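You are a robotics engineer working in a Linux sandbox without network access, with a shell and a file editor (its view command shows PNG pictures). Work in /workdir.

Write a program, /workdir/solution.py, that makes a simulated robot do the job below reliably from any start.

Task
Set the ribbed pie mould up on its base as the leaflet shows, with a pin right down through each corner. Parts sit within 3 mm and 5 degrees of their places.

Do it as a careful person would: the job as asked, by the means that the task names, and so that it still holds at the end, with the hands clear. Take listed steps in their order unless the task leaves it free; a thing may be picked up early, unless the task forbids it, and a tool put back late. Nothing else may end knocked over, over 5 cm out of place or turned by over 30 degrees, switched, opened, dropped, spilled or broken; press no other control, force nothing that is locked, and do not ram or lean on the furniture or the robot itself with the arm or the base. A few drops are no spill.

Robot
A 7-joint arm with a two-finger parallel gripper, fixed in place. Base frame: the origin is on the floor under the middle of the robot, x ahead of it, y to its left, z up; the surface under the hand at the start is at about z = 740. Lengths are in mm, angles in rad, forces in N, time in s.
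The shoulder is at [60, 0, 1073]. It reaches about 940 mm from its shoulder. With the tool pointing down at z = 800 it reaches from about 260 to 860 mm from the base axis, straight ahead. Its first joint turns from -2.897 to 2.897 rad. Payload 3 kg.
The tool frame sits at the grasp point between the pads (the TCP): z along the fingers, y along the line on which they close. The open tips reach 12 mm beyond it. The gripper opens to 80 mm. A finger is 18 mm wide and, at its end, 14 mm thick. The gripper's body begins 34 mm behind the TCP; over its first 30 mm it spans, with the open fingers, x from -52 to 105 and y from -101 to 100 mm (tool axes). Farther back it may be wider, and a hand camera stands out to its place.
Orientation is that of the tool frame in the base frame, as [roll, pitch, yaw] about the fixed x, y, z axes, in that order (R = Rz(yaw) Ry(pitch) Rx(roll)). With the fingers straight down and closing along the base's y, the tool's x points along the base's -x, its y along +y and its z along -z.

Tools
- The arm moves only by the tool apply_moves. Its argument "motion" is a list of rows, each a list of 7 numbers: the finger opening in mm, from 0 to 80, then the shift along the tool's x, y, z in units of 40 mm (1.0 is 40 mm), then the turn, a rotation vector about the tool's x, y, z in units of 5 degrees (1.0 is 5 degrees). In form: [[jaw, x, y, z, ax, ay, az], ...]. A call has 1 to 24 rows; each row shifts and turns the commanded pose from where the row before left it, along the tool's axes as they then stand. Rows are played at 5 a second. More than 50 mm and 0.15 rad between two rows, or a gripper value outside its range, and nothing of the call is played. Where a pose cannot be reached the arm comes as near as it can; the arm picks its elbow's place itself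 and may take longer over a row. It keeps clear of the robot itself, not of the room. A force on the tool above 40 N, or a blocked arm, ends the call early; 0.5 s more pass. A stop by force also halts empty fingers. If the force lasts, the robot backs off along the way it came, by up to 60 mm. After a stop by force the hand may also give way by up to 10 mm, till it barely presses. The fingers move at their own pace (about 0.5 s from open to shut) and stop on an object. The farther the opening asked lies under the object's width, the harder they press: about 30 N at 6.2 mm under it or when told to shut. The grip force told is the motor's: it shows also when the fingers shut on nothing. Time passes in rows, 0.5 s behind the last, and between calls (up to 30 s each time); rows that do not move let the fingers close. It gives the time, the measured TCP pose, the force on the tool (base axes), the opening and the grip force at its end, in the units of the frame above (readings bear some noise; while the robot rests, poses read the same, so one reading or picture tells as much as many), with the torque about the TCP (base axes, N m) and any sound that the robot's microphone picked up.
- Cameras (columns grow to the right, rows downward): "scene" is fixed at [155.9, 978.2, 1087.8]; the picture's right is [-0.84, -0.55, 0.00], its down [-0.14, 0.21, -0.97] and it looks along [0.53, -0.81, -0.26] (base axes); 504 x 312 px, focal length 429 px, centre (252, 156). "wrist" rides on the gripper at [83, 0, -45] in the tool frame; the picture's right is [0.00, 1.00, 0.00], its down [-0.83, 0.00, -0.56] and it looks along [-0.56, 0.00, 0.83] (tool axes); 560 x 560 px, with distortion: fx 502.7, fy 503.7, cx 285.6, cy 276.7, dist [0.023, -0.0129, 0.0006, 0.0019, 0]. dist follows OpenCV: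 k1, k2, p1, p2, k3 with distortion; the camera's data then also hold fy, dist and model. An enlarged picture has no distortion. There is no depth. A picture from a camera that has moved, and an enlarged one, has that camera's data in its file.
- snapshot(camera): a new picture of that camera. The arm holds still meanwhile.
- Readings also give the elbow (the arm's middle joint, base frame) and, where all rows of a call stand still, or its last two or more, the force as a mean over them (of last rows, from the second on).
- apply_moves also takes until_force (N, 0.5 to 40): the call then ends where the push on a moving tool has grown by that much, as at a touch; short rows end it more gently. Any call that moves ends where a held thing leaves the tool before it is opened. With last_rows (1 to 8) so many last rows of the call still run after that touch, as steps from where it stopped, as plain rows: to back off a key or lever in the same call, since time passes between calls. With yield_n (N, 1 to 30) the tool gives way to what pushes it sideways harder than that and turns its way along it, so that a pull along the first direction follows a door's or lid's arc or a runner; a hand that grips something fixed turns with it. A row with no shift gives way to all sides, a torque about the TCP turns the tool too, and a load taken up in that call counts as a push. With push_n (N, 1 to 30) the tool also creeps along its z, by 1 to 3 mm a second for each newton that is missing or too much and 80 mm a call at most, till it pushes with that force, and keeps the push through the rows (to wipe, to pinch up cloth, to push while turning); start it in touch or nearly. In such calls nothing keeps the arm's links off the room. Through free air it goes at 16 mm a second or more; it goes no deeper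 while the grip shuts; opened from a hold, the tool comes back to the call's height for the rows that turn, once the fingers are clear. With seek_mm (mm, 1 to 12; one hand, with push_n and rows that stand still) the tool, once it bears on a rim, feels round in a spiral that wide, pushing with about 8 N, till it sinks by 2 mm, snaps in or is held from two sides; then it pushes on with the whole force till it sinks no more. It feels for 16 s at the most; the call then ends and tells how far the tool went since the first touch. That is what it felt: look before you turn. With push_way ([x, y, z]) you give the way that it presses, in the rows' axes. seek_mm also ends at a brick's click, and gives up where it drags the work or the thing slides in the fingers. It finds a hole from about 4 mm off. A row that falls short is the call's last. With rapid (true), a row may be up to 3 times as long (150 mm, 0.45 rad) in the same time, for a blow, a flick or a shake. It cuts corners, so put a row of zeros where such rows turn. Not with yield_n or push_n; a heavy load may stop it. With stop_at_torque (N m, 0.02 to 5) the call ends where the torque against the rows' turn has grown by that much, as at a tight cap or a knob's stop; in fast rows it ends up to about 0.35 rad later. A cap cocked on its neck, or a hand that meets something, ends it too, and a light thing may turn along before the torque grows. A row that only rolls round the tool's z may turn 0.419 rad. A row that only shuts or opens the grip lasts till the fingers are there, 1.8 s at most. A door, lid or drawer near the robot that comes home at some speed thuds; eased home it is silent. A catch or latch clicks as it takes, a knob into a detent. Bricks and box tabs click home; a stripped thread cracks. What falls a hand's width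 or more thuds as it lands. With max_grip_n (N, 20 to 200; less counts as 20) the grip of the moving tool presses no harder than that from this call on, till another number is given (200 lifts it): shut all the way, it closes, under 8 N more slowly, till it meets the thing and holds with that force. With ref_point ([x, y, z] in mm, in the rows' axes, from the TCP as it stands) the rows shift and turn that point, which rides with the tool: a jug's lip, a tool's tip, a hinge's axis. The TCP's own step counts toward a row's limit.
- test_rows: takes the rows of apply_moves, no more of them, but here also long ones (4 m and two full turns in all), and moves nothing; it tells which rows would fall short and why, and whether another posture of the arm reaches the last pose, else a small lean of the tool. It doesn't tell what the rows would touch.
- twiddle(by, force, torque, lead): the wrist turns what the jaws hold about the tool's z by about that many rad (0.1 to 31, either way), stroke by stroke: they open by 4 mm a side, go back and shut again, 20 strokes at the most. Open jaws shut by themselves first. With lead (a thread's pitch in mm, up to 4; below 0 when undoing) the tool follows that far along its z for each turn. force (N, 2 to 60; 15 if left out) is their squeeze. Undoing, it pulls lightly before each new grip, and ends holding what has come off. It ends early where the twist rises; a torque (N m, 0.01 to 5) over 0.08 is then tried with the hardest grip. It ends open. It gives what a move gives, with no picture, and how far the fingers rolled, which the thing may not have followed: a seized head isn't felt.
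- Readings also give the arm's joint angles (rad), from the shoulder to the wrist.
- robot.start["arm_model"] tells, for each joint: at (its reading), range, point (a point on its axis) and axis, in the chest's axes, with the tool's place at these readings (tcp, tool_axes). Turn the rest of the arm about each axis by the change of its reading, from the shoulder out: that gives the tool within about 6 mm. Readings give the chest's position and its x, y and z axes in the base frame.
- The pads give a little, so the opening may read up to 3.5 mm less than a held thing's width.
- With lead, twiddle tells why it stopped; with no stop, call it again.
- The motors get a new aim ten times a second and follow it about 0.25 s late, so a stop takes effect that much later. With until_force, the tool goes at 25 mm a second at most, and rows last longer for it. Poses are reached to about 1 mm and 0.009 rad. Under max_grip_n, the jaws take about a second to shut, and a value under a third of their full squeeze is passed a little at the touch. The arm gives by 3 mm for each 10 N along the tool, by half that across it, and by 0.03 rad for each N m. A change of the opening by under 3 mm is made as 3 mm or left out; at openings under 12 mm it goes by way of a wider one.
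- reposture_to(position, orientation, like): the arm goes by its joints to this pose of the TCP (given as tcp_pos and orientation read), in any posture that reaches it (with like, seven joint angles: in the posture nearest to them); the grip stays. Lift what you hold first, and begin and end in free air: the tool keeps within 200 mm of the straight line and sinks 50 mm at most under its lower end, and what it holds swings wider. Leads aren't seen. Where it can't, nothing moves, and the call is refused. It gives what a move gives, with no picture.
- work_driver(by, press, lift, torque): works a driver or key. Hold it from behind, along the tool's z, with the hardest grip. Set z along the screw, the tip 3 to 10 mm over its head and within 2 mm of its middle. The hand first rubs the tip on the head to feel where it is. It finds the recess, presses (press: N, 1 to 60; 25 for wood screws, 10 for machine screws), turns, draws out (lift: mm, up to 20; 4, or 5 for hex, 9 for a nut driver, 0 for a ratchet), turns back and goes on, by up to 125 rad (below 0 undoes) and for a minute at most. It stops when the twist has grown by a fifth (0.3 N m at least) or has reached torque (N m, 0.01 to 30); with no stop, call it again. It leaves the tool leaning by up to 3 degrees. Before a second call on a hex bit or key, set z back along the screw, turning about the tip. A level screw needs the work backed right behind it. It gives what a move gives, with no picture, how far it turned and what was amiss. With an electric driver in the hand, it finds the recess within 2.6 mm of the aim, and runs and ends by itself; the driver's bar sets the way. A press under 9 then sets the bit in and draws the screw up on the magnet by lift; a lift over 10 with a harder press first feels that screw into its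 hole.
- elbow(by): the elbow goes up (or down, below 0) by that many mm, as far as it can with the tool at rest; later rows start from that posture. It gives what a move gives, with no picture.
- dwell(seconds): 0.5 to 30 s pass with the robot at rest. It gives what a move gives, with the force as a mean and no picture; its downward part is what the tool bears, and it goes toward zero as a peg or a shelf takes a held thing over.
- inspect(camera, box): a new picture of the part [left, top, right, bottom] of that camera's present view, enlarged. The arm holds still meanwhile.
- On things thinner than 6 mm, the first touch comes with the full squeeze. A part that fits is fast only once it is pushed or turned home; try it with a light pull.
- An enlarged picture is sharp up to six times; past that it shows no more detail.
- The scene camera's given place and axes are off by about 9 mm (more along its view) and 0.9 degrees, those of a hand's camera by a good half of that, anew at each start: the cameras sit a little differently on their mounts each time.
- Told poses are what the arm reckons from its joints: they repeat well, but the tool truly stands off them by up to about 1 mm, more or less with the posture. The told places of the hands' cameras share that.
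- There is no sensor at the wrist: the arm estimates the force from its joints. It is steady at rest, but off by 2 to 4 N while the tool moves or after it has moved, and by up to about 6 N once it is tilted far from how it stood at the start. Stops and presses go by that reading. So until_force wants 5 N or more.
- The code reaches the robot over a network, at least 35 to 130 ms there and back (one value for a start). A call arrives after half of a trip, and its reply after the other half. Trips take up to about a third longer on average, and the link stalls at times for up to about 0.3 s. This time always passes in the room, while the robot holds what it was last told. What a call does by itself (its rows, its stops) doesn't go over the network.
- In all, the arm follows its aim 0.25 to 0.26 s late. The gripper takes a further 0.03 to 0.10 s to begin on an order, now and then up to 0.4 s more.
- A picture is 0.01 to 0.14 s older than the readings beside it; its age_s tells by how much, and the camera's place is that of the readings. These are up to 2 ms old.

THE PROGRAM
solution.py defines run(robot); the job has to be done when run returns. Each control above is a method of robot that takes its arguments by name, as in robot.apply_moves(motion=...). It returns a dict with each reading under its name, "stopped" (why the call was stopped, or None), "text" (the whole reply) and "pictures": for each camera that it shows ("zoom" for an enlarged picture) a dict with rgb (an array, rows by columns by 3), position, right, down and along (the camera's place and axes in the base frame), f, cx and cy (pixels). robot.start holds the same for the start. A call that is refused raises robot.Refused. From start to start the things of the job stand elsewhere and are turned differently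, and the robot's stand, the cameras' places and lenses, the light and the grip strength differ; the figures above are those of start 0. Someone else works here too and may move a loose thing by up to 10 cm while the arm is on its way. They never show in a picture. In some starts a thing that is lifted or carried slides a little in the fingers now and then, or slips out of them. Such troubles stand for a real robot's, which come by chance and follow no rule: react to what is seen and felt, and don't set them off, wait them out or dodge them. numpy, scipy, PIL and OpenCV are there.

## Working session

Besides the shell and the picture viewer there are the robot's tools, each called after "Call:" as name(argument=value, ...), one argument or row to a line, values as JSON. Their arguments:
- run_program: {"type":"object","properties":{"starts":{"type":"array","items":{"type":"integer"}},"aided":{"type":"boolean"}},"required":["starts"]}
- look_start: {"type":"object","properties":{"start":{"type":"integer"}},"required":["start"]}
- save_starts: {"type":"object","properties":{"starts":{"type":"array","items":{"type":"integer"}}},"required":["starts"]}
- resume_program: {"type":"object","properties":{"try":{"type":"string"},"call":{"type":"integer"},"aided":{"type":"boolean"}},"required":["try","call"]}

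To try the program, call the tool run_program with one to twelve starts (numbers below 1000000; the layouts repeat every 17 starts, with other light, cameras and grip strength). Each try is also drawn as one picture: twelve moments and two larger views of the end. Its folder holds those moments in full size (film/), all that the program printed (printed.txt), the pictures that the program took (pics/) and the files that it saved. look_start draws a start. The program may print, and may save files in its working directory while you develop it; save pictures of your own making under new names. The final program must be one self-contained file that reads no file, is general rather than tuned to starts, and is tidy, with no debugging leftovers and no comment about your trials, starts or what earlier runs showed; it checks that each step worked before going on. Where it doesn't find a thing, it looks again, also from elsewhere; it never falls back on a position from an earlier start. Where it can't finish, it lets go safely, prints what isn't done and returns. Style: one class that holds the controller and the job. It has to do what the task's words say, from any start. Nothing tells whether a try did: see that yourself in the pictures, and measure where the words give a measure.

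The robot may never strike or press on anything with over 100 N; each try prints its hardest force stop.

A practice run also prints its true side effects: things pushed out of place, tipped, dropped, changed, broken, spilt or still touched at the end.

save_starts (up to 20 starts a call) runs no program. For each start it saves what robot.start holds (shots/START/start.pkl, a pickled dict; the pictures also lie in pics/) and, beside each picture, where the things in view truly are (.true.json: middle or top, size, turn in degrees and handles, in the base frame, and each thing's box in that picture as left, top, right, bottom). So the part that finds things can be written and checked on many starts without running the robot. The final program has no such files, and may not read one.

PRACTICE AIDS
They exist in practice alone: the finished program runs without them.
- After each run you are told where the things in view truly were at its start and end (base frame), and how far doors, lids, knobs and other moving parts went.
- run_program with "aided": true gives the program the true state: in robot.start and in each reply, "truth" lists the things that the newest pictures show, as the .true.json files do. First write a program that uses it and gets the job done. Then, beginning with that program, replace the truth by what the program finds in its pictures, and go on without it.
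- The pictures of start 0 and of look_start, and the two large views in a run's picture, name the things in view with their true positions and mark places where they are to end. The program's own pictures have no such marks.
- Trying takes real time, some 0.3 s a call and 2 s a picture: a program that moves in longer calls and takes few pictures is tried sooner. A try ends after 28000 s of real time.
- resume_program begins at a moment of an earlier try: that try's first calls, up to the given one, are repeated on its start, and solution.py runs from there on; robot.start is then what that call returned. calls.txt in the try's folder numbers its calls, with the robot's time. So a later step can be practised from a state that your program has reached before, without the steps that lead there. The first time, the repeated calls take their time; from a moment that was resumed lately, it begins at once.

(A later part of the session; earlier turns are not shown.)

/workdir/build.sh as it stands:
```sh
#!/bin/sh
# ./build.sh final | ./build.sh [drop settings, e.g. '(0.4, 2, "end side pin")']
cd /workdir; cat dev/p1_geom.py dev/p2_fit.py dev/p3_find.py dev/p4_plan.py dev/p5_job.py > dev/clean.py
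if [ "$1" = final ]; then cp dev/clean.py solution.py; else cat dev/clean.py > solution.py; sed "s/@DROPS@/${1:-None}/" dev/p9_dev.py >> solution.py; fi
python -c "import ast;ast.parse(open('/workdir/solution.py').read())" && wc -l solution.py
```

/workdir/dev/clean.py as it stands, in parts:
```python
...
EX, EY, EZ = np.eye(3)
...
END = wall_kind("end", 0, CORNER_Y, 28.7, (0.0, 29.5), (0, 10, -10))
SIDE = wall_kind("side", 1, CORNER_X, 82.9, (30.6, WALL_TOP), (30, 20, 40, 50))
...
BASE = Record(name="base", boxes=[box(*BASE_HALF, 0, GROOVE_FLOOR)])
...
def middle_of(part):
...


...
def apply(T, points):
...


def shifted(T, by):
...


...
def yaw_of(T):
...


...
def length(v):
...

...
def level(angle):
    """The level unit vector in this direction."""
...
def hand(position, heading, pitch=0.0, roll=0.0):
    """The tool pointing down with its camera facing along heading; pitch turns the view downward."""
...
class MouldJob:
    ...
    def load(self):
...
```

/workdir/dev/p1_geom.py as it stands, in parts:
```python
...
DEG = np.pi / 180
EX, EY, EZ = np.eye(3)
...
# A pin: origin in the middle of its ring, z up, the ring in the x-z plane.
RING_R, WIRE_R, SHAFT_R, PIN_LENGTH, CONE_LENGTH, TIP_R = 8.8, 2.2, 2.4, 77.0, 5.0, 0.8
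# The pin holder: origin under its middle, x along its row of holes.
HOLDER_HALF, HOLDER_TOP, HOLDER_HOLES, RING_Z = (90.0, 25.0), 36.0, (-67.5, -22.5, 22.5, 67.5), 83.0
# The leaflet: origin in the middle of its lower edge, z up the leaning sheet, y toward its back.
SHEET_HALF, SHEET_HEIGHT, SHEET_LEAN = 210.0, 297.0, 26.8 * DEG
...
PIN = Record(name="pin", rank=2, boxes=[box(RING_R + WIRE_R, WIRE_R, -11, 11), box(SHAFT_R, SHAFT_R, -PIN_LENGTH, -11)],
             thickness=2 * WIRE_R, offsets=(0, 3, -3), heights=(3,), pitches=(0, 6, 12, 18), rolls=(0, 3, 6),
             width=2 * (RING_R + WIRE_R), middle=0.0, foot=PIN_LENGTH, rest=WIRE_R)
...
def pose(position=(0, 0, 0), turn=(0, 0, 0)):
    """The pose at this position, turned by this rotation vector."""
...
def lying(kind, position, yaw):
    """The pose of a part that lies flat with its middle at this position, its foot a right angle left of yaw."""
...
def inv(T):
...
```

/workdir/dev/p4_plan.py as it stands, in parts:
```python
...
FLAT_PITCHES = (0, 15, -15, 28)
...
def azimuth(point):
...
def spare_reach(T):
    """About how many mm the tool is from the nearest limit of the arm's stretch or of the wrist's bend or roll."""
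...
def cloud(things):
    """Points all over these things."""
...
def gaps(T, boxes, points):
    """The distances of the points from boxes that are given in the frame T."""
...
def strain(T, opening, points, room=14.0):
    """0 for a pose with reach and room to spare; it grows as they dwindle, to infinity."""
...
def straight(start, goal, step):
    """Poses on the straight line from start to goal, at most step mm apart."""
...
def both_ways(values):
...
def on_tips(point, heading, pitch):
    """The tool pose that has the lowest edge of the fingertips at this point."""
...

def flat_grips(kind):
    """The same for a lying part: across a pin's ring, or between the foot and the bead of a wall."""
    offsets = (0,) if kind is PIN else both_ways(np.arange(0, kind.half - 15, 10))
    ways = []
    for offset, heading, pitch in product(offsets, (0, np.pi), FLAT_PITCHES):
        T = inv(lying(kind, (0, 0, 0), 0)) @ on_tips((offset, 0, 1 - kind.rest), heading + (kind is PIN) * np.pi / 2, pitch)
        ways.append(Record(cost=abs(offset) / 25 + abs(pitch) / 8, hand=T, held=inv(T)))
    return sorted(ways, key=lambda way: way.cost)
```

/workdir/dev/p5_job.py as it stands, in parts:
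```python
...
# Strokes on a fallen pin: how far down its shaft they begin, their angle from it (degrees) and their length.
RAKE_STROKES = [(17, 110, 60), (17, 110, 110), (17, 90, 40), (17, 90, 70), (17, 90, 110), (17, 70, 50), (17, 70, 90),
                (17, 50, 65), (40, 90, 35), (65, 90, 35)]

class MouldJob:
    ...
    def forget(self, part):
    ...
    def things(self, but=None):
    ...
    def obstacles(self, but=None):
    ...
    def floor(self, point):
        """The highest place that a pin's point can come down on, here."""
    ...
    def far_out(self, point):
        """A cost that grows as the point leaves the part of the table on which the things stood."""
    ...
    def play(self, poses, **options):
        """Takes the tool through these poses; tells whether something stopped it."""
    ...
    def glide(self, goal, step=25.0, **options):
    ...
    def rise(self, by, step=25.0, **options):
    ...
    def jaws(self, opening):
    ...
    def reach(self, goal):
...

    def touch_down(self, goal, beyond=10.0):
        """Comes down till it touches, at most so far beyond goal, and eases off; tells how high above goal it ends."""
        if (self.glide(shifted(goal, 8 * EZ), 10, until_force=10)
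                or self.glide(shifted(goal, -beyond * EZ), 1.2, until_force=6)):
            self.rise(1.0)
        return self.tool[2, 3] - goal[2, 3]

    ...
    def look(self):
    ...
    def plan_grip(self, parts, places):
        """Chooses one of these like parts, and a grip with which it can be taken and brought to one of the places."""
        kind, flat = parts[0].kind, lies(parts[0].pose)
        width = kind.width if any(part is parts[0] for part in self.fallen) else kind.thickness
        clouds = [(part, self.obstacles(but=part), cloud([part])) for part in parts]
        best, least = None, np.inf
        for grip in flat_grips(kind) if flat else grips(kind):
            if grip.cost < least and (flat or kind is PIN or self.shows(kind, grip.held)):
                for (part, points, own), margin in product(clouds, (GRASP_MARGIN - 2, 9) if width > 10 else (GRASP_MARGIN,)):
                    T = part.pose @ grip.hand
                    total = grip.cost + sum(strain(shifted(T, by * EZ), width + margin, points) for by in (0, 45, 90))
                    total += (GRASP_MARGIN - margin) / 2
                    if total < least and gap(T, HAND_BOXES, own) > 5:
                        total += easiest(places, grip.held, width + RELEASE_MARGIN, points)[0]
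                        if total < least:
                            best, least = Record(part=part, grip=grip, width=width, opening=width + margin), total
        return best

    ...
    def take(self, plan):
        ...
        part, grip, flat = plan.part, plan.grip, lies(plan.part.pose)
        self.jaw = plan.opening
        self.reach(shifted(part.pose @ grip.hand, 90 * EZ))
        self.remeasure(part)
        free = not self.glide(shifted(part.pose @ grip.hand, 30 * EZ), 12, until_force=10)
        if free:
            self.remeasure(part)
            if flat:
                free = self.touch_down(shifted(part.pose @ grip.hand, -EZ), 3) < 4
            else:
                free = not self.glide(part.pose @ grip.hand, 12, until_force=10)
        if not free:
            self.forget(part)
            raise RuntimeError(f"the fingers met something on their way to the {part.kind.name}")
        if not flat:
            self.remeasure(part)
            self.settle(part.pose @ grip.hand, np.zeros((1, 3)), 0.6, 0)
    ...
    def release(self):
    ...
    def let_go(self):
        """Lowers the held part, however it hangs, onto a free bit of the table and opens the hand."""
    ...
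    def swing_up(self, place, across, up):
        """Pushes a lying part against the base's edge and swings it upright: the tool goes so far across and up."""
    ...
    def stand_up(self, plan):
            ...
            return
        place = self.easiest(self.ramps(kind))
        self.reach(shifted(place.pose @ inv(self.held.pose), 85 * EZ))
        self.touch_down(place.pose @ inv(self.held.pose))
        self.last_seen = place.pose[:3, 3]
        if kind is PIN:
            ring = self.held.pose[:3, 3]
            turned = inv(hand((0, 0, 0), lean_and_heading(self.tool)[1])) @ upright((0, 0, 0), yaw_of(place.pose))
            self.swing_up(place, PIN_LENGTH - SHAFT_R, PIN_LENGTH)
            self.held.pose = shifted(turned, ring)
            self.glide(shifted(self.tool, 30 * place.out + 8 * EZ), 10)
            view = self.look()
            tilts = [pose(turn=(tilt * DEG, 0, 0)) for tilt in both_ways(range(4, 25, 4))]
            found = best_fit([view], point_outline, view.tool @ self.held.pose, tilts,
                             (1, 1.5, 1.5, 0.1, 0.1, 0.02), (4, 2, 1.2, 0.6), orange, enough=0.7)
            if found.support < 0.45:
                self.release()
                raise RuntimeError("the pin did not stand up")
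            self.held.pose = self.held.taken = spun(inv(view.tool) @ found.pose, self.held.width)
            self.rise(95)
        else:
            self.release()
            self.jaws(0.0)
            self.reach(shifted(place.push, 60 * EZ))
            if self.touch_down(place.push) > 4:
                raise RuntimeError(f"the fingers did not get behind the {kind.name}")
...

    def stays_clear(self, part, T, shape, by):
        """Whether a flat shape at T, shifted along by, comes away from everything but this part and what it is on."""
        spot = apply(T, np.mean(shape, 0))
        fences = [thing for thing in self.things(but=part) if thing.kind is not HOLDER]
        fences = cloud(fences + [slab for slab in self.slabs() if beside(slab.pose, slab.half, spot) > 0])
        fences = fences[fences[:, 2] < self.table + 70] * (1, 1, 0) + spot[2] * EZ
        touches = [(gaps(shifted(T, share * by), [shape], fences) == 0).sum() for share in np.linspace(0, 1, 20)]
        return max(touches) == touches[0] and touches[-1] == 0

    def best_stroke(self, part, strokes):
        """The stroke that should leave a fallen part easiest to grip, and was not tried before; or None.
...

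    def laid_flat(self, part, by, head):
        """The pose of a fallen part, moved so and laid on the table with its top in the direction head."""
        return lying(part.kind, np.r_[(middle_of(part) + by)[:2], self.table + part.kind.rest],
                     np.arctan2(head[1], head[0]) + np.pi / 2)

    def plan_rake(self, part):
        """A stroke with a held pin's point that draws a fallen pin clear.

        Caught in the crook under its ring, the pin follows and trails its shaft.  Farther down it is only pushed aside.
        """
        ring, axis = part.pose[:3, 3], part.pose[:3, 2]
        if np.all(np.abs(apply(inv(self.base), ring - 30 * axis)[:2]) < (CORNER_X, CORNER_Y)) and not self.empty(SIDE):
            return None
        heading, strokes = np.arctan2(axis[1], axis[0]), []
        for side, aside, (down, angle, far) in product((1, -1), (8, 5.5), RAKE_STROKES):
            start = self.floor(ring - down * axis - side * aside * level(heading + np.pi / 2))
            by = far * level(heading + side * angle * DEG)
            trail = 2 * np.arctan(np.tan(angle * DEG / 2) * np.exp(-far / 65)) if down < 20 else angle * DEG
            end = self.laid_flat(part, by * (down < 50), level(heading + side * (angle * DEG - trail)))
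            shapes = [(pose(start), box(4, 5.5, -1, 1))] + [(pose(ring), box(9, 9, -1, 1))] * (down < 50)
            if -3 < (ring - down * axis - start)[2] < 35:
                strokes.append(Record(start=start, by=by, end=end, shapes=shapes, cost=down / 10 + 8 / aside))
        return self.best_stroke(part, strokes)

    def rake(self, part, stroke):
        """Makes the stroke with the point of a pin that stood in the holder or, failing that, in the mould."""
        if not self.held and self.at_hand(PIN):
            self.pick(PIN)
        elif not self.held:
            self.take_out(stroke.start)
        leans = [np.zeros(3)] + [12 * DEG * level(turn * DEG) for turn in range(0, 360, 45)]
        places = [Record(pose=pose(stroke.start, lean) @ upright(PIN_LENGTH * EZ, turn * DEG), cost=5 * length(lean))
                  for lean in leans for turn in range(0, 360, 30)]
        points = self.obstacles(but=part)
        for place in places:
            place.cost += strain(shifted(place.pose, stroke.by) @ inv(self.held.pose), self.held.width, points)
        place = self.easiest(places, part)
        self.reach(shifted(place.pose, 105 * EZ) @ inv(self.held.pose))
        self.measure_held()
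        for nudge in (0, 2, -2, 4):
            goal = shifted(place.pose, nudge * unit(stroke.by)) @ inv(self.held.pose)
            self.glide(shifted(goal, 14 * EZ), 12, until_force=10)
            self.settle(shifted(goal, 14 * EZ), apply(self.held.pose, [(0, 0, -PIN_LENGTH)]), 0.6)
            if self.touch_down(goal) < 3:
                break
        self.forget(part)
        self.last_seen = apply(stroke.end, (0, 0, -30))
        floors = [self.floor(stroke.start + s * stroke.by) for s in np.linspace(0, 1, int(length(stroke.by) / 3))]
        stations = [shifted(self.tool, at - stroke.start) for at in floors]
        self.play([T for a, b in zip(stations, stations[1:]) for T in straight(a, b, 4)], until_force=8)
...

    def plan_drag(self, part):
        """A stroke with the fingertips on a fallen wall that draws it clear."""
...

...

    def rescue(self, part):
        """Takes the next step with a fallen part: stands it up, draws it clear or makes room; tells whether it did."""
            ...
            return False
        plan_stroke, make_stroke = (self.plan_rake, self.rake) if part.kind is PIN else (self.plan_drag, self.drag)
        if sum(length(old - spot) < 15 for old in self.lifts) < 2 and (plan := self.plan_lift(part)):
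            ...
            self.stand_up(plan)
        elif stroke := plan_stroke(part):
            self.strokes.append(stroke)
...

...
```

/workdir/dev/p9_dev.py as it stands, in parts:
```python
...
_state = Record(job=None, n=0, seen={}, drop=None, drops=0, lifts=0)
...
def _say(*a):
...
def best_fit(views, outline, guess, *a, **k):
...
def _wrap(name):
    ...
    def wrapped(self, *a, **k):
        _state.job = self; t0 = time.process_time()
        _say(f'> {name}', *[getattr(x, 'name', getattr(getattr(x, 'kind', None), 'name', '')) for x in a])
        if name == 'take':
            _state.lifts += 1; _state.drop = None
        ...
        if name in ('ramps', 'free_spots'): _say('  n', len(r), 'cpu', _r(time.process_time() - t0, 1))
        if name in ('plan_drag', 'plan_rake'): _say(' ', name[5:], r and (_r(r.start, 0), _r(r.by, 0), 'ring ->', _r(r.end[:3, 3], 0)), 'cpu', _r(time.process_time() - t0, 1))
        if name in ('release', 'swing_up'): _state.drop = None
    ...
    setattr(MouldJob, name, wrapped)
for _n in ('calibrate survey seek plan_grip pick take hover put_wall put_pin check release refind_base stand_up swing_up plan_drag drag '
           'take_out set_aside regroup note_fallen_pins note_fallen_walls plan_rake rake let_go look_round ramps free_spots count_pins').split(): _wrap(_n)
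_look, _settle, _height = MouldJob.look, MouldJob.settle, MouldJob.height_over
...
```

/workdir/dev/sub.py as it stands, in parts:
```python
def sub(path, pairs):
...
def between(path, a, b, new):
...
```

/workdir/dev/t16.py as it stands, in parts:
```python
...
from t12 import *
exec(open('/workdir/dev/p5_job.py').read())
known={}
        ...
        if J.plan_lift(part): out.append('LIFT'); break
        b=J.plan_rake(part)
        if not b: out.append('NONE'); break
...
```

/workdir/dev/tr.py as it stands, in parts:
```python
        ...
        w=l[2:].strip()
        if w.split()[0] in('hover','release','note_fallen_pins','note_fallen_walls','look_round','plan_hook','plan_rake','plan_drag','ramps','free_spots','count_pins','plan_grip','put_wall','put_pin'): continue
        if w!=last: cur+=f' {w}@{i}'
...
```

View /workdir/pics/a.png

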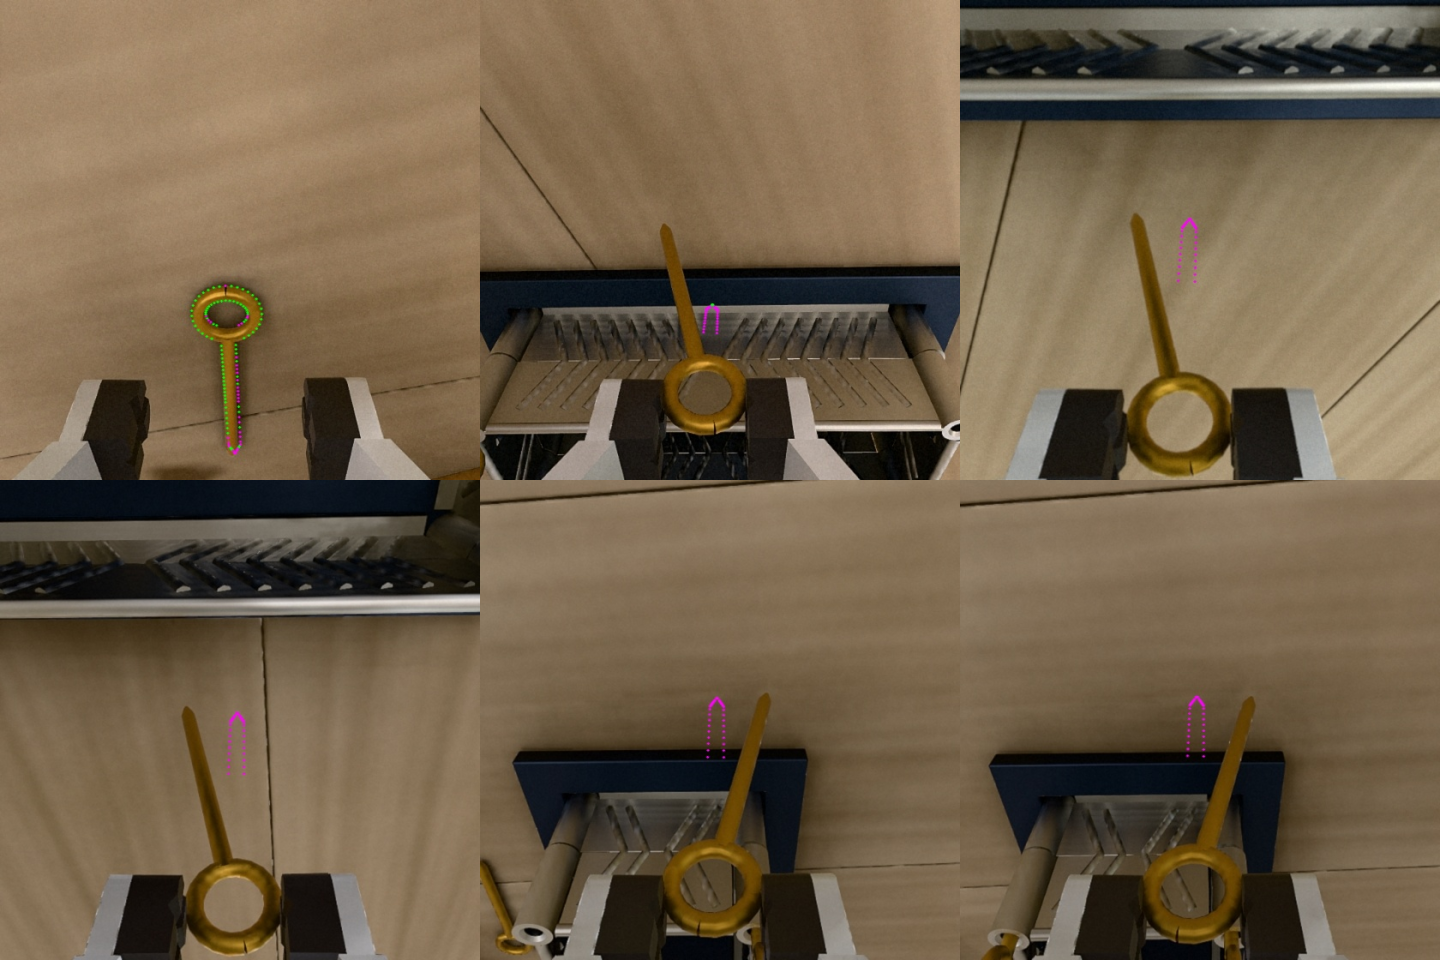

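```bash
cd /workdir && cat > dev/rk.py <<'EOF'
import re,sys,numpy as np
for run in sys.argv[1:]:
    L=open(f'/workdir/runs/{run}/trace.txt').read().splitlines()
    plan=None; pend=None
    for i,l in enumerate(L):
        if l.startswith('  rake (['): plan=eval(l[7:].split(' cpu')[0])
        if l.startswith('> rake'): pend=plan; stop=''
        if pend and ' rake<' in l and 'STOP' in l: stop='STOP'
        if pend and l.startswith('!'): pend=None
        if pend and l.startswith('  loose'):
            f=eval(l.split('fallen')[1].split('leaflet')[0])
            if f:
                a=np.array(f[-1][1]); s,by,_,e=pend; by=np.array(by); u=by/np.linalg.norm(by); d=(a-np.array(e))[:2]
                print(f'{run[9:]}:{i} L{np.linalg.norm(by):.0f} {d@u[:2]:.0f}/{np.cross(u,np.r_[d,0])[2]:.0f}{stop}',end=' | ')
            pend=None
    print()
EOF
python dev/rk.py 029_start0 029_start1 029_start2 029_start13; grep -n "^  rake (" runs/029_start13/trace.txt | head -20 | cut -c1-130; sed -n 480,520p runs/029_start13/trace.txt | cut -c1-200
```

```text
0:600 L90 1/10 | 0:797 L110 -83/-8 | 0:838 L60 -32/-9 | 0:1030 L110 -110/1STOP | 0:1070 L110 -66/-5 | 0:1109 L60 -37/-5 | 0:1152 L110 -91/3 | 0:1190 L60 -36/-4 | 0:1307 L110 -94/2 | 0:1344 L60 -43/4 | 0:1383 L59 -30/-7 | 0:1587 L111 -78/9 | 0:1625 L60 -31/10 | 0:1739 L110 -81/-9 | 0:1776 L60 -33/9 | 0:1815 L110 -81/-9 | 0:1930 L60 -37/8 | 
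1:612 L90 1/14 | 1:811 L110 -78/9 | 1:850 L60 -29/9 | 1:888 L60 -34/9 | 1:930 L110 -1/9 | 1:1135 L110 -71/-5 | 1:1180 L109 -84/-4 | 1:1219 L110 -82/5 | 1:1336 L60 -30/-7 | 1:1546 L110 2/10 | 1:1740 L110 -85/5 | 1:1779 L110 -88/4 | 1:1818 L110 -88/-3 | 1:1859 L60 -36/5 | 
2:542 L110 5/-11 | 2:580 L65 -6/6 | 2:868 L65 -5/-8 | 2:908 L70 0/-6 | 2:950 L40 -1/-3 | 2:1291 L110 -78/10 | 2:1331 L110 -90/3 | 2:1372 L60 -32/-10 | 2:1412 L110 4/-14 | 2:1453 L110 -79/9 | 2:1496 L60 -31/-10 | 2:1538 L60 -32/9 | 2:1581 L60 -35/-9 | 2:1626 L60 -31/10 | 2:1668 L60 -33/-10 | 
13:472 L90 -3/-21 | 13:510 L40 -3/1 | 13:547 L40 -3/2 | 13:584 L40 -3/-1 | 13:620 L40 -5/1 | 13:658 L40 1/4 | 13:696 L50 -0/-9 | 13:734 L60 -41/-4 | 13:776 L40 0/-5 | 13:813 L40 -1/4 | 13:854 L65 -3/-8 | 13:892 L40 0/-2 | 13:929 L40 -1/5 | 13:967 L64 -3/-6 | 13:1006 L65 -23/13 | 13:1044 L40 -22/22 | 13:1224 L65 -32/8STOP | 13:1264 L90 -54/10 | 13:1302 L40 -3/-0 | 13:1338 L40 -0/2 | 13:1375 L65 -4/-8 | 13:1414 L90 -1/11 | 13:1454 L40 -3/-2 | 13:1491 L40 -3/4 | 13:1530 L50 -3/-9 | 13:1572 L40 -0/5 | 13:1612 L40 -3/-1 | 13:1649 L60 -42/-4 | 13:1686 L65 -5/8 | 13:1723 L40 -1/-2 | 13:1759 L65 -5/9 | 13:1797 L65 -3/8 | 
416:  rake ([753.0, 152.0, 747.0], [88.0, -19.0, 0.0], 'ring ->', [857.0, 144.0, 742.0]) cpu 0.3
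479:  rake ([832.0, 120.0, 739.0], [8.0, 39.0, 0.0], 'ring ->', [858.0, 164.0, 742.0]) cpu 0.2
517:  rake ([839.0, 154.0, 739.0], [3.0, 40.0, 0.0], 'ring ->', [860.0, 201.0, 742.0]) cpu 0.2
554:  rake ([841.0, 206.0, 739.0], [1.0, -40.0, 0.0], 'ring ->', [859.0, 158.0, 742.0]) cpu 0.1
591:  rake ([841.0, 170.0, 739.0], [-1.0, -40.0, 0.0], 'ring ->', [857.0, 121.0, 742.0]) cpu 0.2
627:  rake ([841.0, 118.0, 739.0], [-0.0, 40.0, 0.0], 'ring ->', [858.0, 166.0, 742.0]) cpu 0.2
665:  rake ([836.0, 169.0, 739.0], [30.0, -40.0, 0.0], 'ring ->', [884.0, 127.0, 742.0]) cpu 0.2
703:  rake ([859.0, 118.0, 739.0], [-7.0, 60.0, 0.0], 'ring ->', [870.0, 182.0, 742.0]) cpu 0.1
741:  rake ([877.0, 160.0, 739.0], [-34.0, -22.0, 0.0], 'ring ->', [846.0, 120.0, 742.0]) cpu 0.1
783:  rake ([831.0, 139.0, 739.0], [39.0, 8.0, 0.0], 'ring ->', [882.0, 133.0, 742.0]) cpu 0.2
820:  rake ([879.0, 155.0, 739.0], [-23.0, -61.0, 0.0], 'ring ->', [858.0, 76.0, 742.0]) cpu 0.1
861:  rake ([860.0, 99.0, 739.0], [-40.0, 1.0, 0.0], 'ring ->', [812.0, 84.0, 742.0]) cpu 0.2
899:  rake ([809.0, 105.0, 739.0], [38.0, -11.0, 0.0], 'ring ->', [851.0, 75.0, 742.0]) cpu 0.2
936:  rake ([858.0, 97.0, 739.0], [-47.0, -44.0, 0.0], 'ring ->', [804.0, 36.0, 742.0]) cpu 0.2
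974:  rake ([803.0, 61.0, 739.0], [24.0, -60.0, 0.0], 'ring ->', [826.0, -18.0, 742.0]) cpu 0.3
1013:  rake ([837.0, 14.0, 739.0], [-40.0, -3.0, 0.0], 'ring ->', [790.0, 5.0, 742.0]) cpu 0.1
1167:  rake ([743.0, 83.0, 775.0], [65.0, -6.0, 0.0], 'ring ->', [824.0, 67.0, 742.0]) cpu 0.3
1231:  rake ([779.0, 91.0, 775.0], [2.0, -90.0, 0.0], 'ring ->', [795.0, -12.0, 742.0]) cpu 0.4
1271:  rake ([790.0, 30.0, 739.0], [37.0, -16.0, 0.0], 'ring ->', [841.0, 26.0, 742.0]) cpu 0.3
1309:  rake ([837.0, 8.0, 739.0], [-35.0, 20.0, 0.0], 'ring ->', [804.0, 47.0, 742.0]) cpu 0.3
> rake pin 
  #215 t372.4 travel<reach rows 13 [819.7, 131.5, 922.7] F [1.2, -1.7, 0.3] op 4.4 q [0.3, 0.8, -0.1, 1.3, -0.1, 1.0, 0.3]  
  look v64 #216
   inhand truth-est [-0.0, -0.2, 0.5] tilt 11 yaw -0.2
   fit measure_held v64 point_outline sup 0.92 n 39 d [-0.0, -0.03, 1.4] [-0.02, 0.0, 0.0] eff 0.0
   fit measure_held v64 point_outline sup 0.92 n 39 d [0.04, -0.11, 0.05] [-0.01, -0.63, 0.0] eff 0.2
  #217 t376.9 glide<rake rows 8 [819.6, 130.8, 830.5] F [-0.2, -0.2, 0.2] op 4.4 q [0.3, 1.0, -0.1, 1.3, -0.1, 0.8, 0.3]  
  #218 t378.0 settle<settle rows 3 [820.1, 131.9, 831.8] F [-1.7, -1.3, -0.3] op 4.4 q [0.3, 0.9, -0.1, 1.3, -0.1, 0.8, 0.3]  
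  #219 t379.2 settle<settle rows 3 [819.8, 131.7, 831.5] F [-0.6, -2.1, -0.2] op 4.4 q [0.3, 1.0, -0.1, 1.3, -0.1, 0.8, 0.3]  
   settled [[-0.33, 0.08, 0.01]]
  #220 t380.0 glide<touch_down rows 1 [819.5, 132.0, 825.3] F [-0.3, -1.9, 0.1] op 4.4 q [0.3, 1.0, -0.1, 1.3, -0.1, 0.8, 0.3]  
  #221 t382.6 glide<touch_down rows 15 [819.4, 131.5, 817.7] F [-1.3, -0.9, 1.8] op 4.4 q [0.3, 1.0, -0.1, 1.3, -0.1, 0.8, 0.3] STOP stopped in row 10: the force on the tool changed by as much  
  #222 t383.3 glide<rise rows 1 [819.4, 131.5, 818.7] F [-1.5, -0.9, -0.5] op 4.4 q [0.3, 1.0, -0.1, 1.3, -0.1, 0.8, 0.3]  
  #223 t386.3 rake<rescue rows 12 [827.2, 170.5, 819.4] F [-1.1, -0.9, 0.2] op 4.4 q [0.3, 1.0, -0.1, 1.1, -0.1, 0.9, 0.3]  
  #224 t387.5 glide<rake rows 3 [827.2, 169.2, 826.6] F [-0.1, -1.6, -1.2] op 4.4 q [0.3, 1.0, -0.1, 1.1, -0.1, 0.9, 0.3]  
  #225 t389.0 glide<rise rows 5 [826.8, 168.7, 926.5] F [-0.1, -0.8, -1.1] op 4.4 q [0.3, 0.9, -0.1, 1.1, -0.1, 1.0, 0.3]  
> look_round 
  #226 t393.1 travel<look_from rows 17 [822.3, 91.7, 948.2] F [-0.2, -1.5, -1.1] op 4.4 q [0.1, 0.8, -0.1, 1.2, 0.5, 1.1, 1.4]  
  TRUTH brass ring pin [823.0, 164.0, 742.0] -95.0 90
  look v65 #227
   inhand truth-est [-0.3, -0.6, 0.1] tilt 24 yaw -0.3
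  #228 t395.4 travel<look_from rows 8 [812.7, 190.0, 951.0] F [-0.7, -0.9, 0.7] op 4.4 q [0.4, 0.9, -0.2, 1.0, 0.1, 1.2, 1.4]  
  look v66 #229
   inhand truth-est [0.2, -0.4, 0.7] tilt 4 yaw -0.1
  #230 t400.3 travel<look_from rows 21 [825.6, 111.1, 953.1] F [-0.7, -0.7, 0.6] op 4.4 q [-0.0, 0.9, 0.3, 1.1, -0.1, 1.2, -1.2]  
  look v67 #231
   inhand truth-est [0.2, 0.3, 0.1] tilt 4 yaw 0.1
   fit fallen_pin v65 pin_outline sup 0.94 n 131 d [-0.0, -0.0, 0.0] [0.0, 0.0, -0.0] eff 0.0
   fit fallen_pin v66 pin_outline sup 0.95 n 131 d [0.0, -0.0, 0.0] [0.0, 0.0, -0.0] eff 0.0
   fit fallen_pin v67 pin_outline sup 0.93 n 131 d [0.0, 0.0, -0.0] [0.0, 0.0, -0.0] eff 0.0
  PIN ('centre', [823.4, 163.7, 740.9], 'tilt', 90.0, 'roll', 1.0, 'sup', 0.94)
  loose [('pin', [735.0, 58.0, 822.0]), ('pin', [760.0, 95.0, 822.0])] fallen [('pin', [856.0, 161.0, 741.0])] leaflet True
> ramps pin
  n 12 cpu 0.0
> plan_grip  
  grip None cpu 0.0
> plan_rake pin
  rake ([839.0, 154.0, 739.0], [3.0, 40.0, 0.0], 'ring ->', [860.0, 201.0, 742.0]) cpu 0.2
> rake pin 
  #232 t405.6 travel<reach rows 13 [826.8, 166.6, 922.4] F [-0.4, -0.7, -0.6] op 4.4 q [0.3, 0.9, -0.1, 1.1, -0.1, 1.0, 0.3]  
  look v68 #233
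```

View /workdir/start0/pics/000_scene.png

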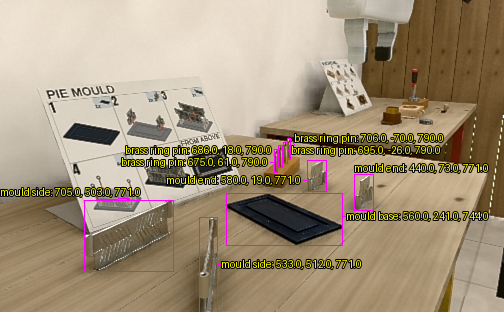

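```bash
cd /workdir && cp -r dev dev_bak3 && cat > /tmp/e.py <<'EOF'
exec(open('/workdir/dev/sub.py').read())
sub('p1_geom.py', [("RING_R, WIRE_R, SHAFT_R, PIN_LENGTH, CONE_LENGTH, TIP_R = 8.8, 2.2, 2.4, 77.0, 5.0, 0.8\n",
"RING_R, WIRE_R, SHAFT_R, PIN_LENGTH, CONE_LENGTH, TIP_R = 8.8, 2.2, 2.4, 77.0, 5.0, 0.8\n# Gripped across its rim, the ring settles on two flats that lie askew by this angle.\nRING_SKEW = 15 * DEG\n")])
between('p4_plan.py', 'def flat_grips(kind):', None, '''def flat_grips(kind):
    """The same for a lying part: across a pin's ring, or between the foot and the bead of a wall.

    A pin's pose in the hand leaves its skew out, since the hand has to be square to the edge that stands it up.
    """
    offsets, skews = ((0,), both_ways([RING_SKEW])) if kind is PIN else (both_ways(np.arange(0, kind.half - 15, 10)), (0,))
    ways = []
    for offset, skew, heading, pitch in product(offsets, skews, (0, np.pi), FLAT_PITCHES):
        T = inv(lying(kind, (0, 0, 0), 0)) @ on_tips((offset, 0, 1 - kind.rest), heading + (kind is PIN) * np.pi / 2, pitch)
        ways.append(Record(cost=abs(offset) / 25 + abs(pitch) / 8, hand=pose(turn=skew * EY) @ T, held=inv(T)))
    return sorted(ways, key=lambda way: way.cost)


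def keeps_off(things, points, by, room):
    """Whether the points, shifted along by, end with this room from the things, and lose none that they lack."""
    path = points + np.linspace(0, 1, 20)[:, None, None] * by
    distances = (gaps(thing.pose, thing.kind.boxes, path) for thing in things)
    return all(np.all(d >= np.minimum(room, d[0]) - 0.5) and np.all(d[-1] >= room) for d in distances)
''') if False else None
EOF
cat dev/sub.py; python - <<'EOF'
import json,numpy as np
c=json.load(open('/workdir/start0/pics/000_scene.json')); 
for px in [(400,215),(345,312),(415,185)]:
    d=np.array(c['along'])+np.array(c['right'])*(px[0]-c['cx'])/c['f']+np.array(c['down'])*(px[1]-c['cy'])/c['f']; p=np.array(c['position']); print((p+d*(740-p[2])/d[2]).round())
EOF
```

```text
def sub(path, pairs):
    s = open('/workdir/dev/' + path).read()
    for a, b in pairs:
        assert s.count(a) == 1, (path, s.count(a), a)
        s = s.replace(a, b)
    open('/workdir/dev/' + path, 'w').write(s)
def between(path, a, b, new):
    s=open('/workdir/dev/'+path).read(); assert s.count(a)==1,(a,s.count(a)); i=s.index(a); j=s.index(b,i)
    open('/workdir/dev/'+path,'w').write(s[:i]+new+s[j:])
[355. 111. 740.]
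[327. 492. 740.]
[ 376. -109.  740.]
```

```bash
cd /workdir && cat > /tmp/e.py <<'EOF'
exec(open('/workdir/dev/sub.py').read())
s=open('/workdir/dev/p4_plan.py').read()
s=s[:s.index('def flat_grips(kind):')]+'''def flat_grips(kind):
    """The same for a lying part: across a pin's ring, or between the foot and the bead of a wall.

    A pin's pose in the hand leaves its skew out, since it is the hand that has to be square to the base's edge.
    """
    offsets, skews = ((0,), both_ways([RING_SKEW])) if kind is PIN else (both_ways(np.arange(0, kind.half - 15, 10)), (0,))
    ways = []
    for offset, skew, heading, pitch in product(offsets, skews, (0, np.pi), FLAT_PITCHES):
        T = inv(lying(kind, (0, 0, 0), 0)) @ on_tips((offset, 0, 1 - kind.rest), heading + (kind is PIN) * np.pi / 2, pitch)
        ways.append(Record(cost=abs(offset) / 25 + abs(pitch) / 8, hand=pose(turn=skew * EY) @ T, held=inv(T)))
    return sorted(ways, key=lambda way: way.cost)


def keeps_off(things, points, by, room):
    """Whether the points, shifted along by, keep this room from the things; where they lack it, they have to gain it."""
    path = points + np.linspace(0, 1, 20)[:, None, None] * by
    distances = (gaps(thing.pose, thing.kind.boxes, path) for thing in things)
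    return all(np.all(d >= np.minimum(room, d[0]) - 0.5) and np.all(d[-1] >= room) for d in distances)
'''
open('/workdir/dev/p4_plan.py','w').write(s)
sub('p5_job.py', [
('''RAKE_STROKES = [(17, 110, 60), (17, 110, 110), (17, 90, 40), (17, 90, 70), (17, 90, 110), (17, 70, 50), (17, 70, 90),
                (17, 50, 65), (40, 90, 35), (65, 90, 35)]''',
'''RAKE_STROKES = [(17, 90, 40), (17, 90, 70), (17, 90, 110), (17, 70, 50), (17, 70, 90), (17, 50, 65), (40, 90, 35), (65, 90, 35)]'''),
('''        width = kind.width if any(part is parts[0] for part in self.fallen) else kind.thickness
''','''        width = kind.width if flat or any(part is parts[0] for part in self.fallen) else kind.thickness
'''),
('Record(part=part, grip=grip, width=width, opening=width + margin), total','Record(part=part, grip=grip, width=width, opening=width + margin, cost=total), total'),
('''    def touch_down(self, goal, beyond=10.0):
        """Comes down till it touches, at most so far beyond goal, and eases off; tells how high above goal it ends."""''',
'''    def touch_down(self, goal, beyond=10.0, ease=1.0):
        """Comes down till it touches, at most so far beyond goal, and eases off; tells how high above goal it ends."""'''),
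('''until_force=6)):
            self.rise(1.0)''','''until_force=6)):
            self.rise(ease)'''),
('free = self.touch_down(shifted(part.pose @ grip.hand, -EZ), 3) < 4','free = self.touch_down(shifted(part.pose @ grip.hand, -EZ), 3, part.kind is not PIN) < 4'),
('''            self.swing_up(place, PIN_LENGTH - SHAFT_R, PIN_LENGTH)
            self.held.pose = shifted(turned, ring)
            self.glide(shifted(self.tool, 30 * place.out + 8 * EZ), 10)
            view = self.look()
            tilts = [pose(turn=(tilt * DEG, 0, 0)) for tilt in both_ways(range(4, 25, 4))]
            found = best_fit([view], point_outline, view.tool @ self.held.pose, tilts,
                             (1, 1.5, 1.5, 0.1, 0.1, 0.02), (4, 2, 1.2, 0.6), orange, enough=0.7)
            if found.support < 0.45:
                self.release()
''','''            reach = PIN_LENGTH * np.cos(RING_SKEW)
            self.swing_up(place, reach - SHAFT_R, reach)
            self.held.pose = shifted(turned, ring)
            self.glide(shifted(self.tool, 30 * place.out + 8 * EZ), 10)
            view = self.look()
            leans = [pose(turn=(tilt * DEG, skew, 0)) for tilt in both_ways((0, 8, 16)) for skew in both_ways((0, RING_SKEW))]
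            found = best_fit([view], pin_outline, view.tool @ self.held.pose, leans,
                             (1.5, 2, 1.5, 0.1, 0.06, 0.02), (4, 2, 1.2, 0.6), orange, enough=0.7)
            if found.support < 0.45:
                self.let_go()
'''),
])
between('p5_job.py','    def stays_clear(self','    def laid_flat(','''    def best_stroke(self, part, strokes_on):
        """The first of the fewest strokes that should leave a fallen part where it can be lifted; or None.

        A stroke has a start, a way (by), the pose in which it should leave the part (end), and the points that it
        moves, with the room that they need.  None is tried twice.
        """
        ramps, points = self.ramps(part.kind, but=part), self.obstacles(but=part)
        fences = self.things(but=part) + [Record(kind=BASE, pose=self.base)]
        farthest = max(3, self.far_out(middle_of(part)))
        routes = [Record(kind=part.kind, pose=part.pose, cost=0, first=None)]
        for _ in range(5):
            longer = {}
            for route in routes:
                for stroke in strokes_on(route):
                    end = Record(kind=part.kind, pose=stroke.end, first=route.first or stroke)
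                    end.cost = route.cost + stroke.cost + length(stroke.by) / 100 + (out := self.far_out(middle_of(end)))
                    tried = any(length(old.start - stroke.start) < 6 and length(old.by - stroke.by) < 12 for old in self.strokes)
                    if out < farthest and not tried and all(keeps_off(fences, at, stroke.by, room) for at, room in stroke.moved):
                        longer.setdefault((*middle_of(end)[:2] // 20, yaw_of(end.pose) // 0.5), end)
            routes = sorted(longer.values(), key=lambda end: end.cost - min(120, length(points - middle_of(end)).min()) / 12)[:40]
            if plans := [plan for end in routes if (plan := self.plan_grip([end], ramps))]:
                return min(plans, key=lambda plan: plan.cost + plan.part.cost).part.first
        return None

''')
between('p5_job.py','    def plan_rake(self','    def rake(self','''    def rake_strokes(self, part):
        """Yields strokes with a held pin's point on a fallen pin.

        Caught in the crook under its ring, the pin follows and trails its shaft.  Farther down it is only pushed aside.
        """
        ring, axis = part.pose[:3, 3], part.pose[:3, 2]
        heading, low = np.arctan2(axis[1], axis[0]), (self.table + 4) * EZ
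        walls = [thing for thing in self.things() if thing.kind in (END, SIDE)]
        for side, aside, (down, angle, far) in product((1, -1), (8, 5.5), RAKE_STROKES):
            start = self.floor(ring - down * axis - side * aside * level(heading + np.pi / 2))
            by = far * level(heading + side * angle * DEG)
            trail = 2 * np.arctan(np.tan(angle * DEG / 2) * np.exp(-far / 65)) if down < 20 else angle * DEG
            end = self.laid_flat(part, by * (down < 50), level(heading + side * (angle * DEG - trail)))
            moved = [(start * (1, 1, 0) + low, 5)] + [(ring * (1, 1, 0) + low, 10)] * (down < 50)
            if (-3 < (ring - down * axis - start)[2] < 35 and keeps_off(walls, start + 30 * EZ, 0 * EZ, 3)
                    and all(spare_reach(hand(at + 80 * EZ, azimuth(at))) > -25 for at in (start, start + by))):
                yield Record(start=start, by=by, end=end, moved=moved, cost=down / 10 + 8 / aside)

''')
between('p5_job.py','    def plan_drag(self','    def rescue(self','''    def drag_strokes(self, part):
        """Yields strokes with the fingertips on a fallen wall."""
        start, head, points = middle_of(part), part.pose[:3, 2], cloud(self.things(but=part))
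        plate = apply(self.laid_flat(part, 0, head), [(x, 0, z) for x in np.linspace(-1, 1, 9) * part.kind.span for z in (3, 31, 59)])
        poses = [on_tips(start + 2 * EZ, turn * DEG, pitch) for turn in range(0, 360, 30) for pitch in FLAT_PITCHES]
        costs = [strain(T, 0, points) + strain(shifted(T, 60 * EZ), 0, points) for T in poses]
        for turn, far in product(range(0, 360, 20), (50, 100)):
            by = far * level(turn * DEG)
            cost, T = min(((cost + strain(shifted(T, by), 0, points), T) for cost, T in zip(costs, poses) if cost < np.inf),
                          key=lambda option: option[0], default=(np.inf, None))
            if cost < np.inf:
                yield Record(start=start, by=by, end=self.laid_flat(part, by, head), moved=[(plate, 6)], cost=cost / 4, hand=T)

    def drag(self, part, stroke):
        self.jaws(0.0)
        self.reach(shifted(stroke.hand, 90 * EZ))
        self.forget(part)
        if self.touch_down(stroke.hand) < 6:
            self.play([self.tool] * 3 + straight(self.tool, shifted(self.tool, stroke.by), 5), push_n=6,
                      push_way=(-self.tool[2, :3]).tolist())
            self.last_seen = self.last_seen + stroke.by
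        self.rise(90)

''')
sub('p5_job.py', [
('plan_stroke, make_stroke = (self.plan_rake, self.rake) if part.kind is PIN else (self.plan_drag, self.drag)','strokes_on, make_stroke = (self.rake_strokes, self.rake) if part.kind is PIN else (self.drag_strokes, self.drag)'),
('elif stroke := plan_stroke(part):','elif stroke := self.best_stroke(part, strokes_on):'),
])
sub('p9_dev.py', [("if name in ('plan_drag', 'plan_rake'): _say(' ', name[5:],","if name == 'best_stroke': _say(' ', a[1].__name__[:4],"),
("swing_up plan_drag drag","swing_up best_stroke drag"),("note_fallen_walls plan_rake rake","note_fallen_walls rake"),
("        _state.job = self; t0 = time.process_time()\n","        _state.job = self; t0 = time.process_time()\n        if name in ('plan_grip', 'ramps') and 'best_stroke' in (sys._getframe(1).f_code.co_name, sys._getframe(2).f_code.co_name): return orig(self, *a, **k)\n")])
sub('tr.py',[("'plan_hook',","'best_stroke',")])
sub('t16.py',[("J.plan_rake(part)","J.best_stroke(part,J.rake_strokes)")])
EOF
python /tmp/e.py && ./build.sh '(0.55, 2, "pin")' && python dev/names.py; cd dev; time python t16.py
```

```text
2044 solution.py
undefined ['RING_SKEW']
unused ['_', '__init__']
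self undefined set() unused {'run', '__init__'}
long lines [649, 1009, 1822]Traceback (most recent call last):
  File "/workdir/dev/t16.py", line 22, in <module>
    if J.plan_lift(part): out.append('LIFT'); break
       ~~~~~~~~~~~^^^^^^
  File "<string>", line 786, in plan_lift
  File "<string>", line 461, in plan_grip
  File "<string>", line 122, in flat_grips
NameError: name 'RING_SKEW' is not defined

real	0m2.084s
user	0m2.149s
sys	0m0.132s
```

```bash
cd /workdir && python - <<'EOF'
exec(open('/workdir/dev/sub.py').read())
sub('p1_geom.py', [("RING_R, WIRE_R, SHAFT_R, PIN_LENGTH, CONE_LENGTH, TIP_R = 8.8, 2.2, 2.4, 77.0, 5.0, 0.8\n",
"RING_R, WIRE_R, SHAFT_R, PIN_LENGTH, CONE_LENGTH, TIP_R = 8.8, 2.2, 2.4, 77.0, 5.0, 0.8\n# Gripped across its rim, the ring settles between the jaws askew by this angle.\nRING_SKEW = 15 * DEG\n")])
EOF
./build.sh '(0.55, 2, "pin")' && python dev/names.py; cd dev; time python t16.py
```

```text
2046 solution.py
undefined []
unused ['_', '__init__']
self undefined set() unused {'__init__', 'run'}
long lines [651, 1011, 1824]
17 61 ring [-9.0, 68.0, 6.0] tilt 87 [(19, [10, 136]), 'LIFT'] 1.5
17 70 ring [-175.0, 52.0, 2.0] tilt 90 [(18, [-130, -26]), ([-171, -76]), ([-105, -100]), 'LIFT'] 17.6
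17 79 ring [-126.0, 73.0, 6.0] tilt 77 [(19, [-68, 142]), 'LIFT'] 1.5
19 52 ring [-108.0, 55.0, 20.0] tilt 77 [(26, [1, 71]), ([49, 146]), 'LIFT'] 5.5
19 61 ring [-148.0, 167.0, 3.0] tilt 90 [(19, [-115, 190]), ([-96, 128]), ([-31, 124]), ([30, 190]), 'LIFT'] 42.6
19 70 ring [-43.0, 89.0, 2.0] tilt 90 ['NONE'] 22.3
19 79 ring [-21.0, 84.0, 4.0] tilt 99 [(19, [56, 163]), 'LIFT'] 1.5
21 53 ring [139.0, -248.0, 3.0] tilt 90 ['NONE'] 0.2
21 62 ring [-57.0, -77.0, 3.0] tilt 90 [(18, [-99, -156]), 'LIFT'] 2.1
21 71 ring [94.0, -56.0, 12.0] tilt 83 [(22, [163, -69]), ([181, -104]), 'LIFT'] 11.4
23 87 ring [-134.0, 70.0, 3.0] tilt 90 [(19, [-88, 116]), 'LIFT'] 1.4
23 96 ring [74.0, -90.0, 4.0] tilt 97 [(19, [83, -154]), 'LIFT'] 2.5
23 105 ring [66.0, 43.0, 21.0] tilt 82 ['NONE'] 0.2
23 114 ring [67.0, -99.0, 2.0] tilt 90 [(18, [28, -158]), 'LIFT'] 1.3
30 53 ring [-39.0, 185.0, 3.0] tilt 90 [(18, [22, 162]), 'LIFT'] 2.0
30 62 ring [-105.0, 20.0, 8.0] tilt 90 ['NONE'] 10.7
30 71 ring [-167.0, 28.0, 3.0] tilt 90 [(19, [-211, 53]), ([-221, 163]), 'LIFT'] 5.9
30 80 ring [92.0, 103.0, 3.0] tilt 90 [(18, [92, 143]), 'LIFT'] 0.9
31 58 ring [-163.0, -169.0, 1.0] tilt 90 [(18, [-98, -160]), 'LIFT'] 1.5
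31 67 ring [151.0, -88.0, 2.0] tilt 90 [(18, [136, -152]), 'LIFT'] 1.2
31 76 ring [37.0, -76.0, 2.0] tilt 90 [(18, [35, -186]), 'LIFT'] 1.6
34 52 ring [-157.0, 230.0, 3.0] tilt 90 ['NONE'] 2.0
34 61 ring [-14.0, 73.0, 4.0] tilt 90 [(19, [3, 141]), 'LIFT'] 1.6
34 70 ring [-68.0, 81.0, 3.0] tilt 90 [(18, [-25, 182]), 'LIFT'] 1.7
35 52 ring [-49.0, -76.0, 2.0] tilt 90 [(18, [21, -161]), 'LIFT'] 1.3
35 70 ring [105.0, -162.0, 1.0] tilt 90 [(18, [62, -107]), ([-8, -106]), ([-51, -162]), 'LIFT'] 17.9
36 52 ring [-138.0, 227.0, 3.0] tilt 90 [(19, [-152, 164]), ([-98, 128]), ([-33, 124]), ([28, 190]), 'LIFT'] 37.9
36 61 ring [86.0, -34.0, 76.0] tilt 30 ['LIFT'] 3.6
36 70 ring [-33.0, 119.0, 12.0] tilt 125 [(19, [28, 154]), 'LIFT'] 2.1
36 79 ring [168.0, 26.0, 4.0] tilt 97 ['LIFT'] 0.1
38 64 ring [171.0, -245.0, 3.0] tilt 90 [(18, [130, -216]), ([163, -160]), ([86, -113]), ([21, -112]), ([-37, -180]), 'LIFT'] 65.3
38 73 ring [-85.0, -86.0, 2.0] tilt 90 [(18, [-67, -174]), 'LIFT'] 2.1
38 87 ring [-73.0, -49.0, 71.0] tilt 24 [(74, [-73, -49]), ([-176, -89]), 'LIFT'] 3.2
real	5m24.481s
user	5m22.111s
sys	0m0.458s
```

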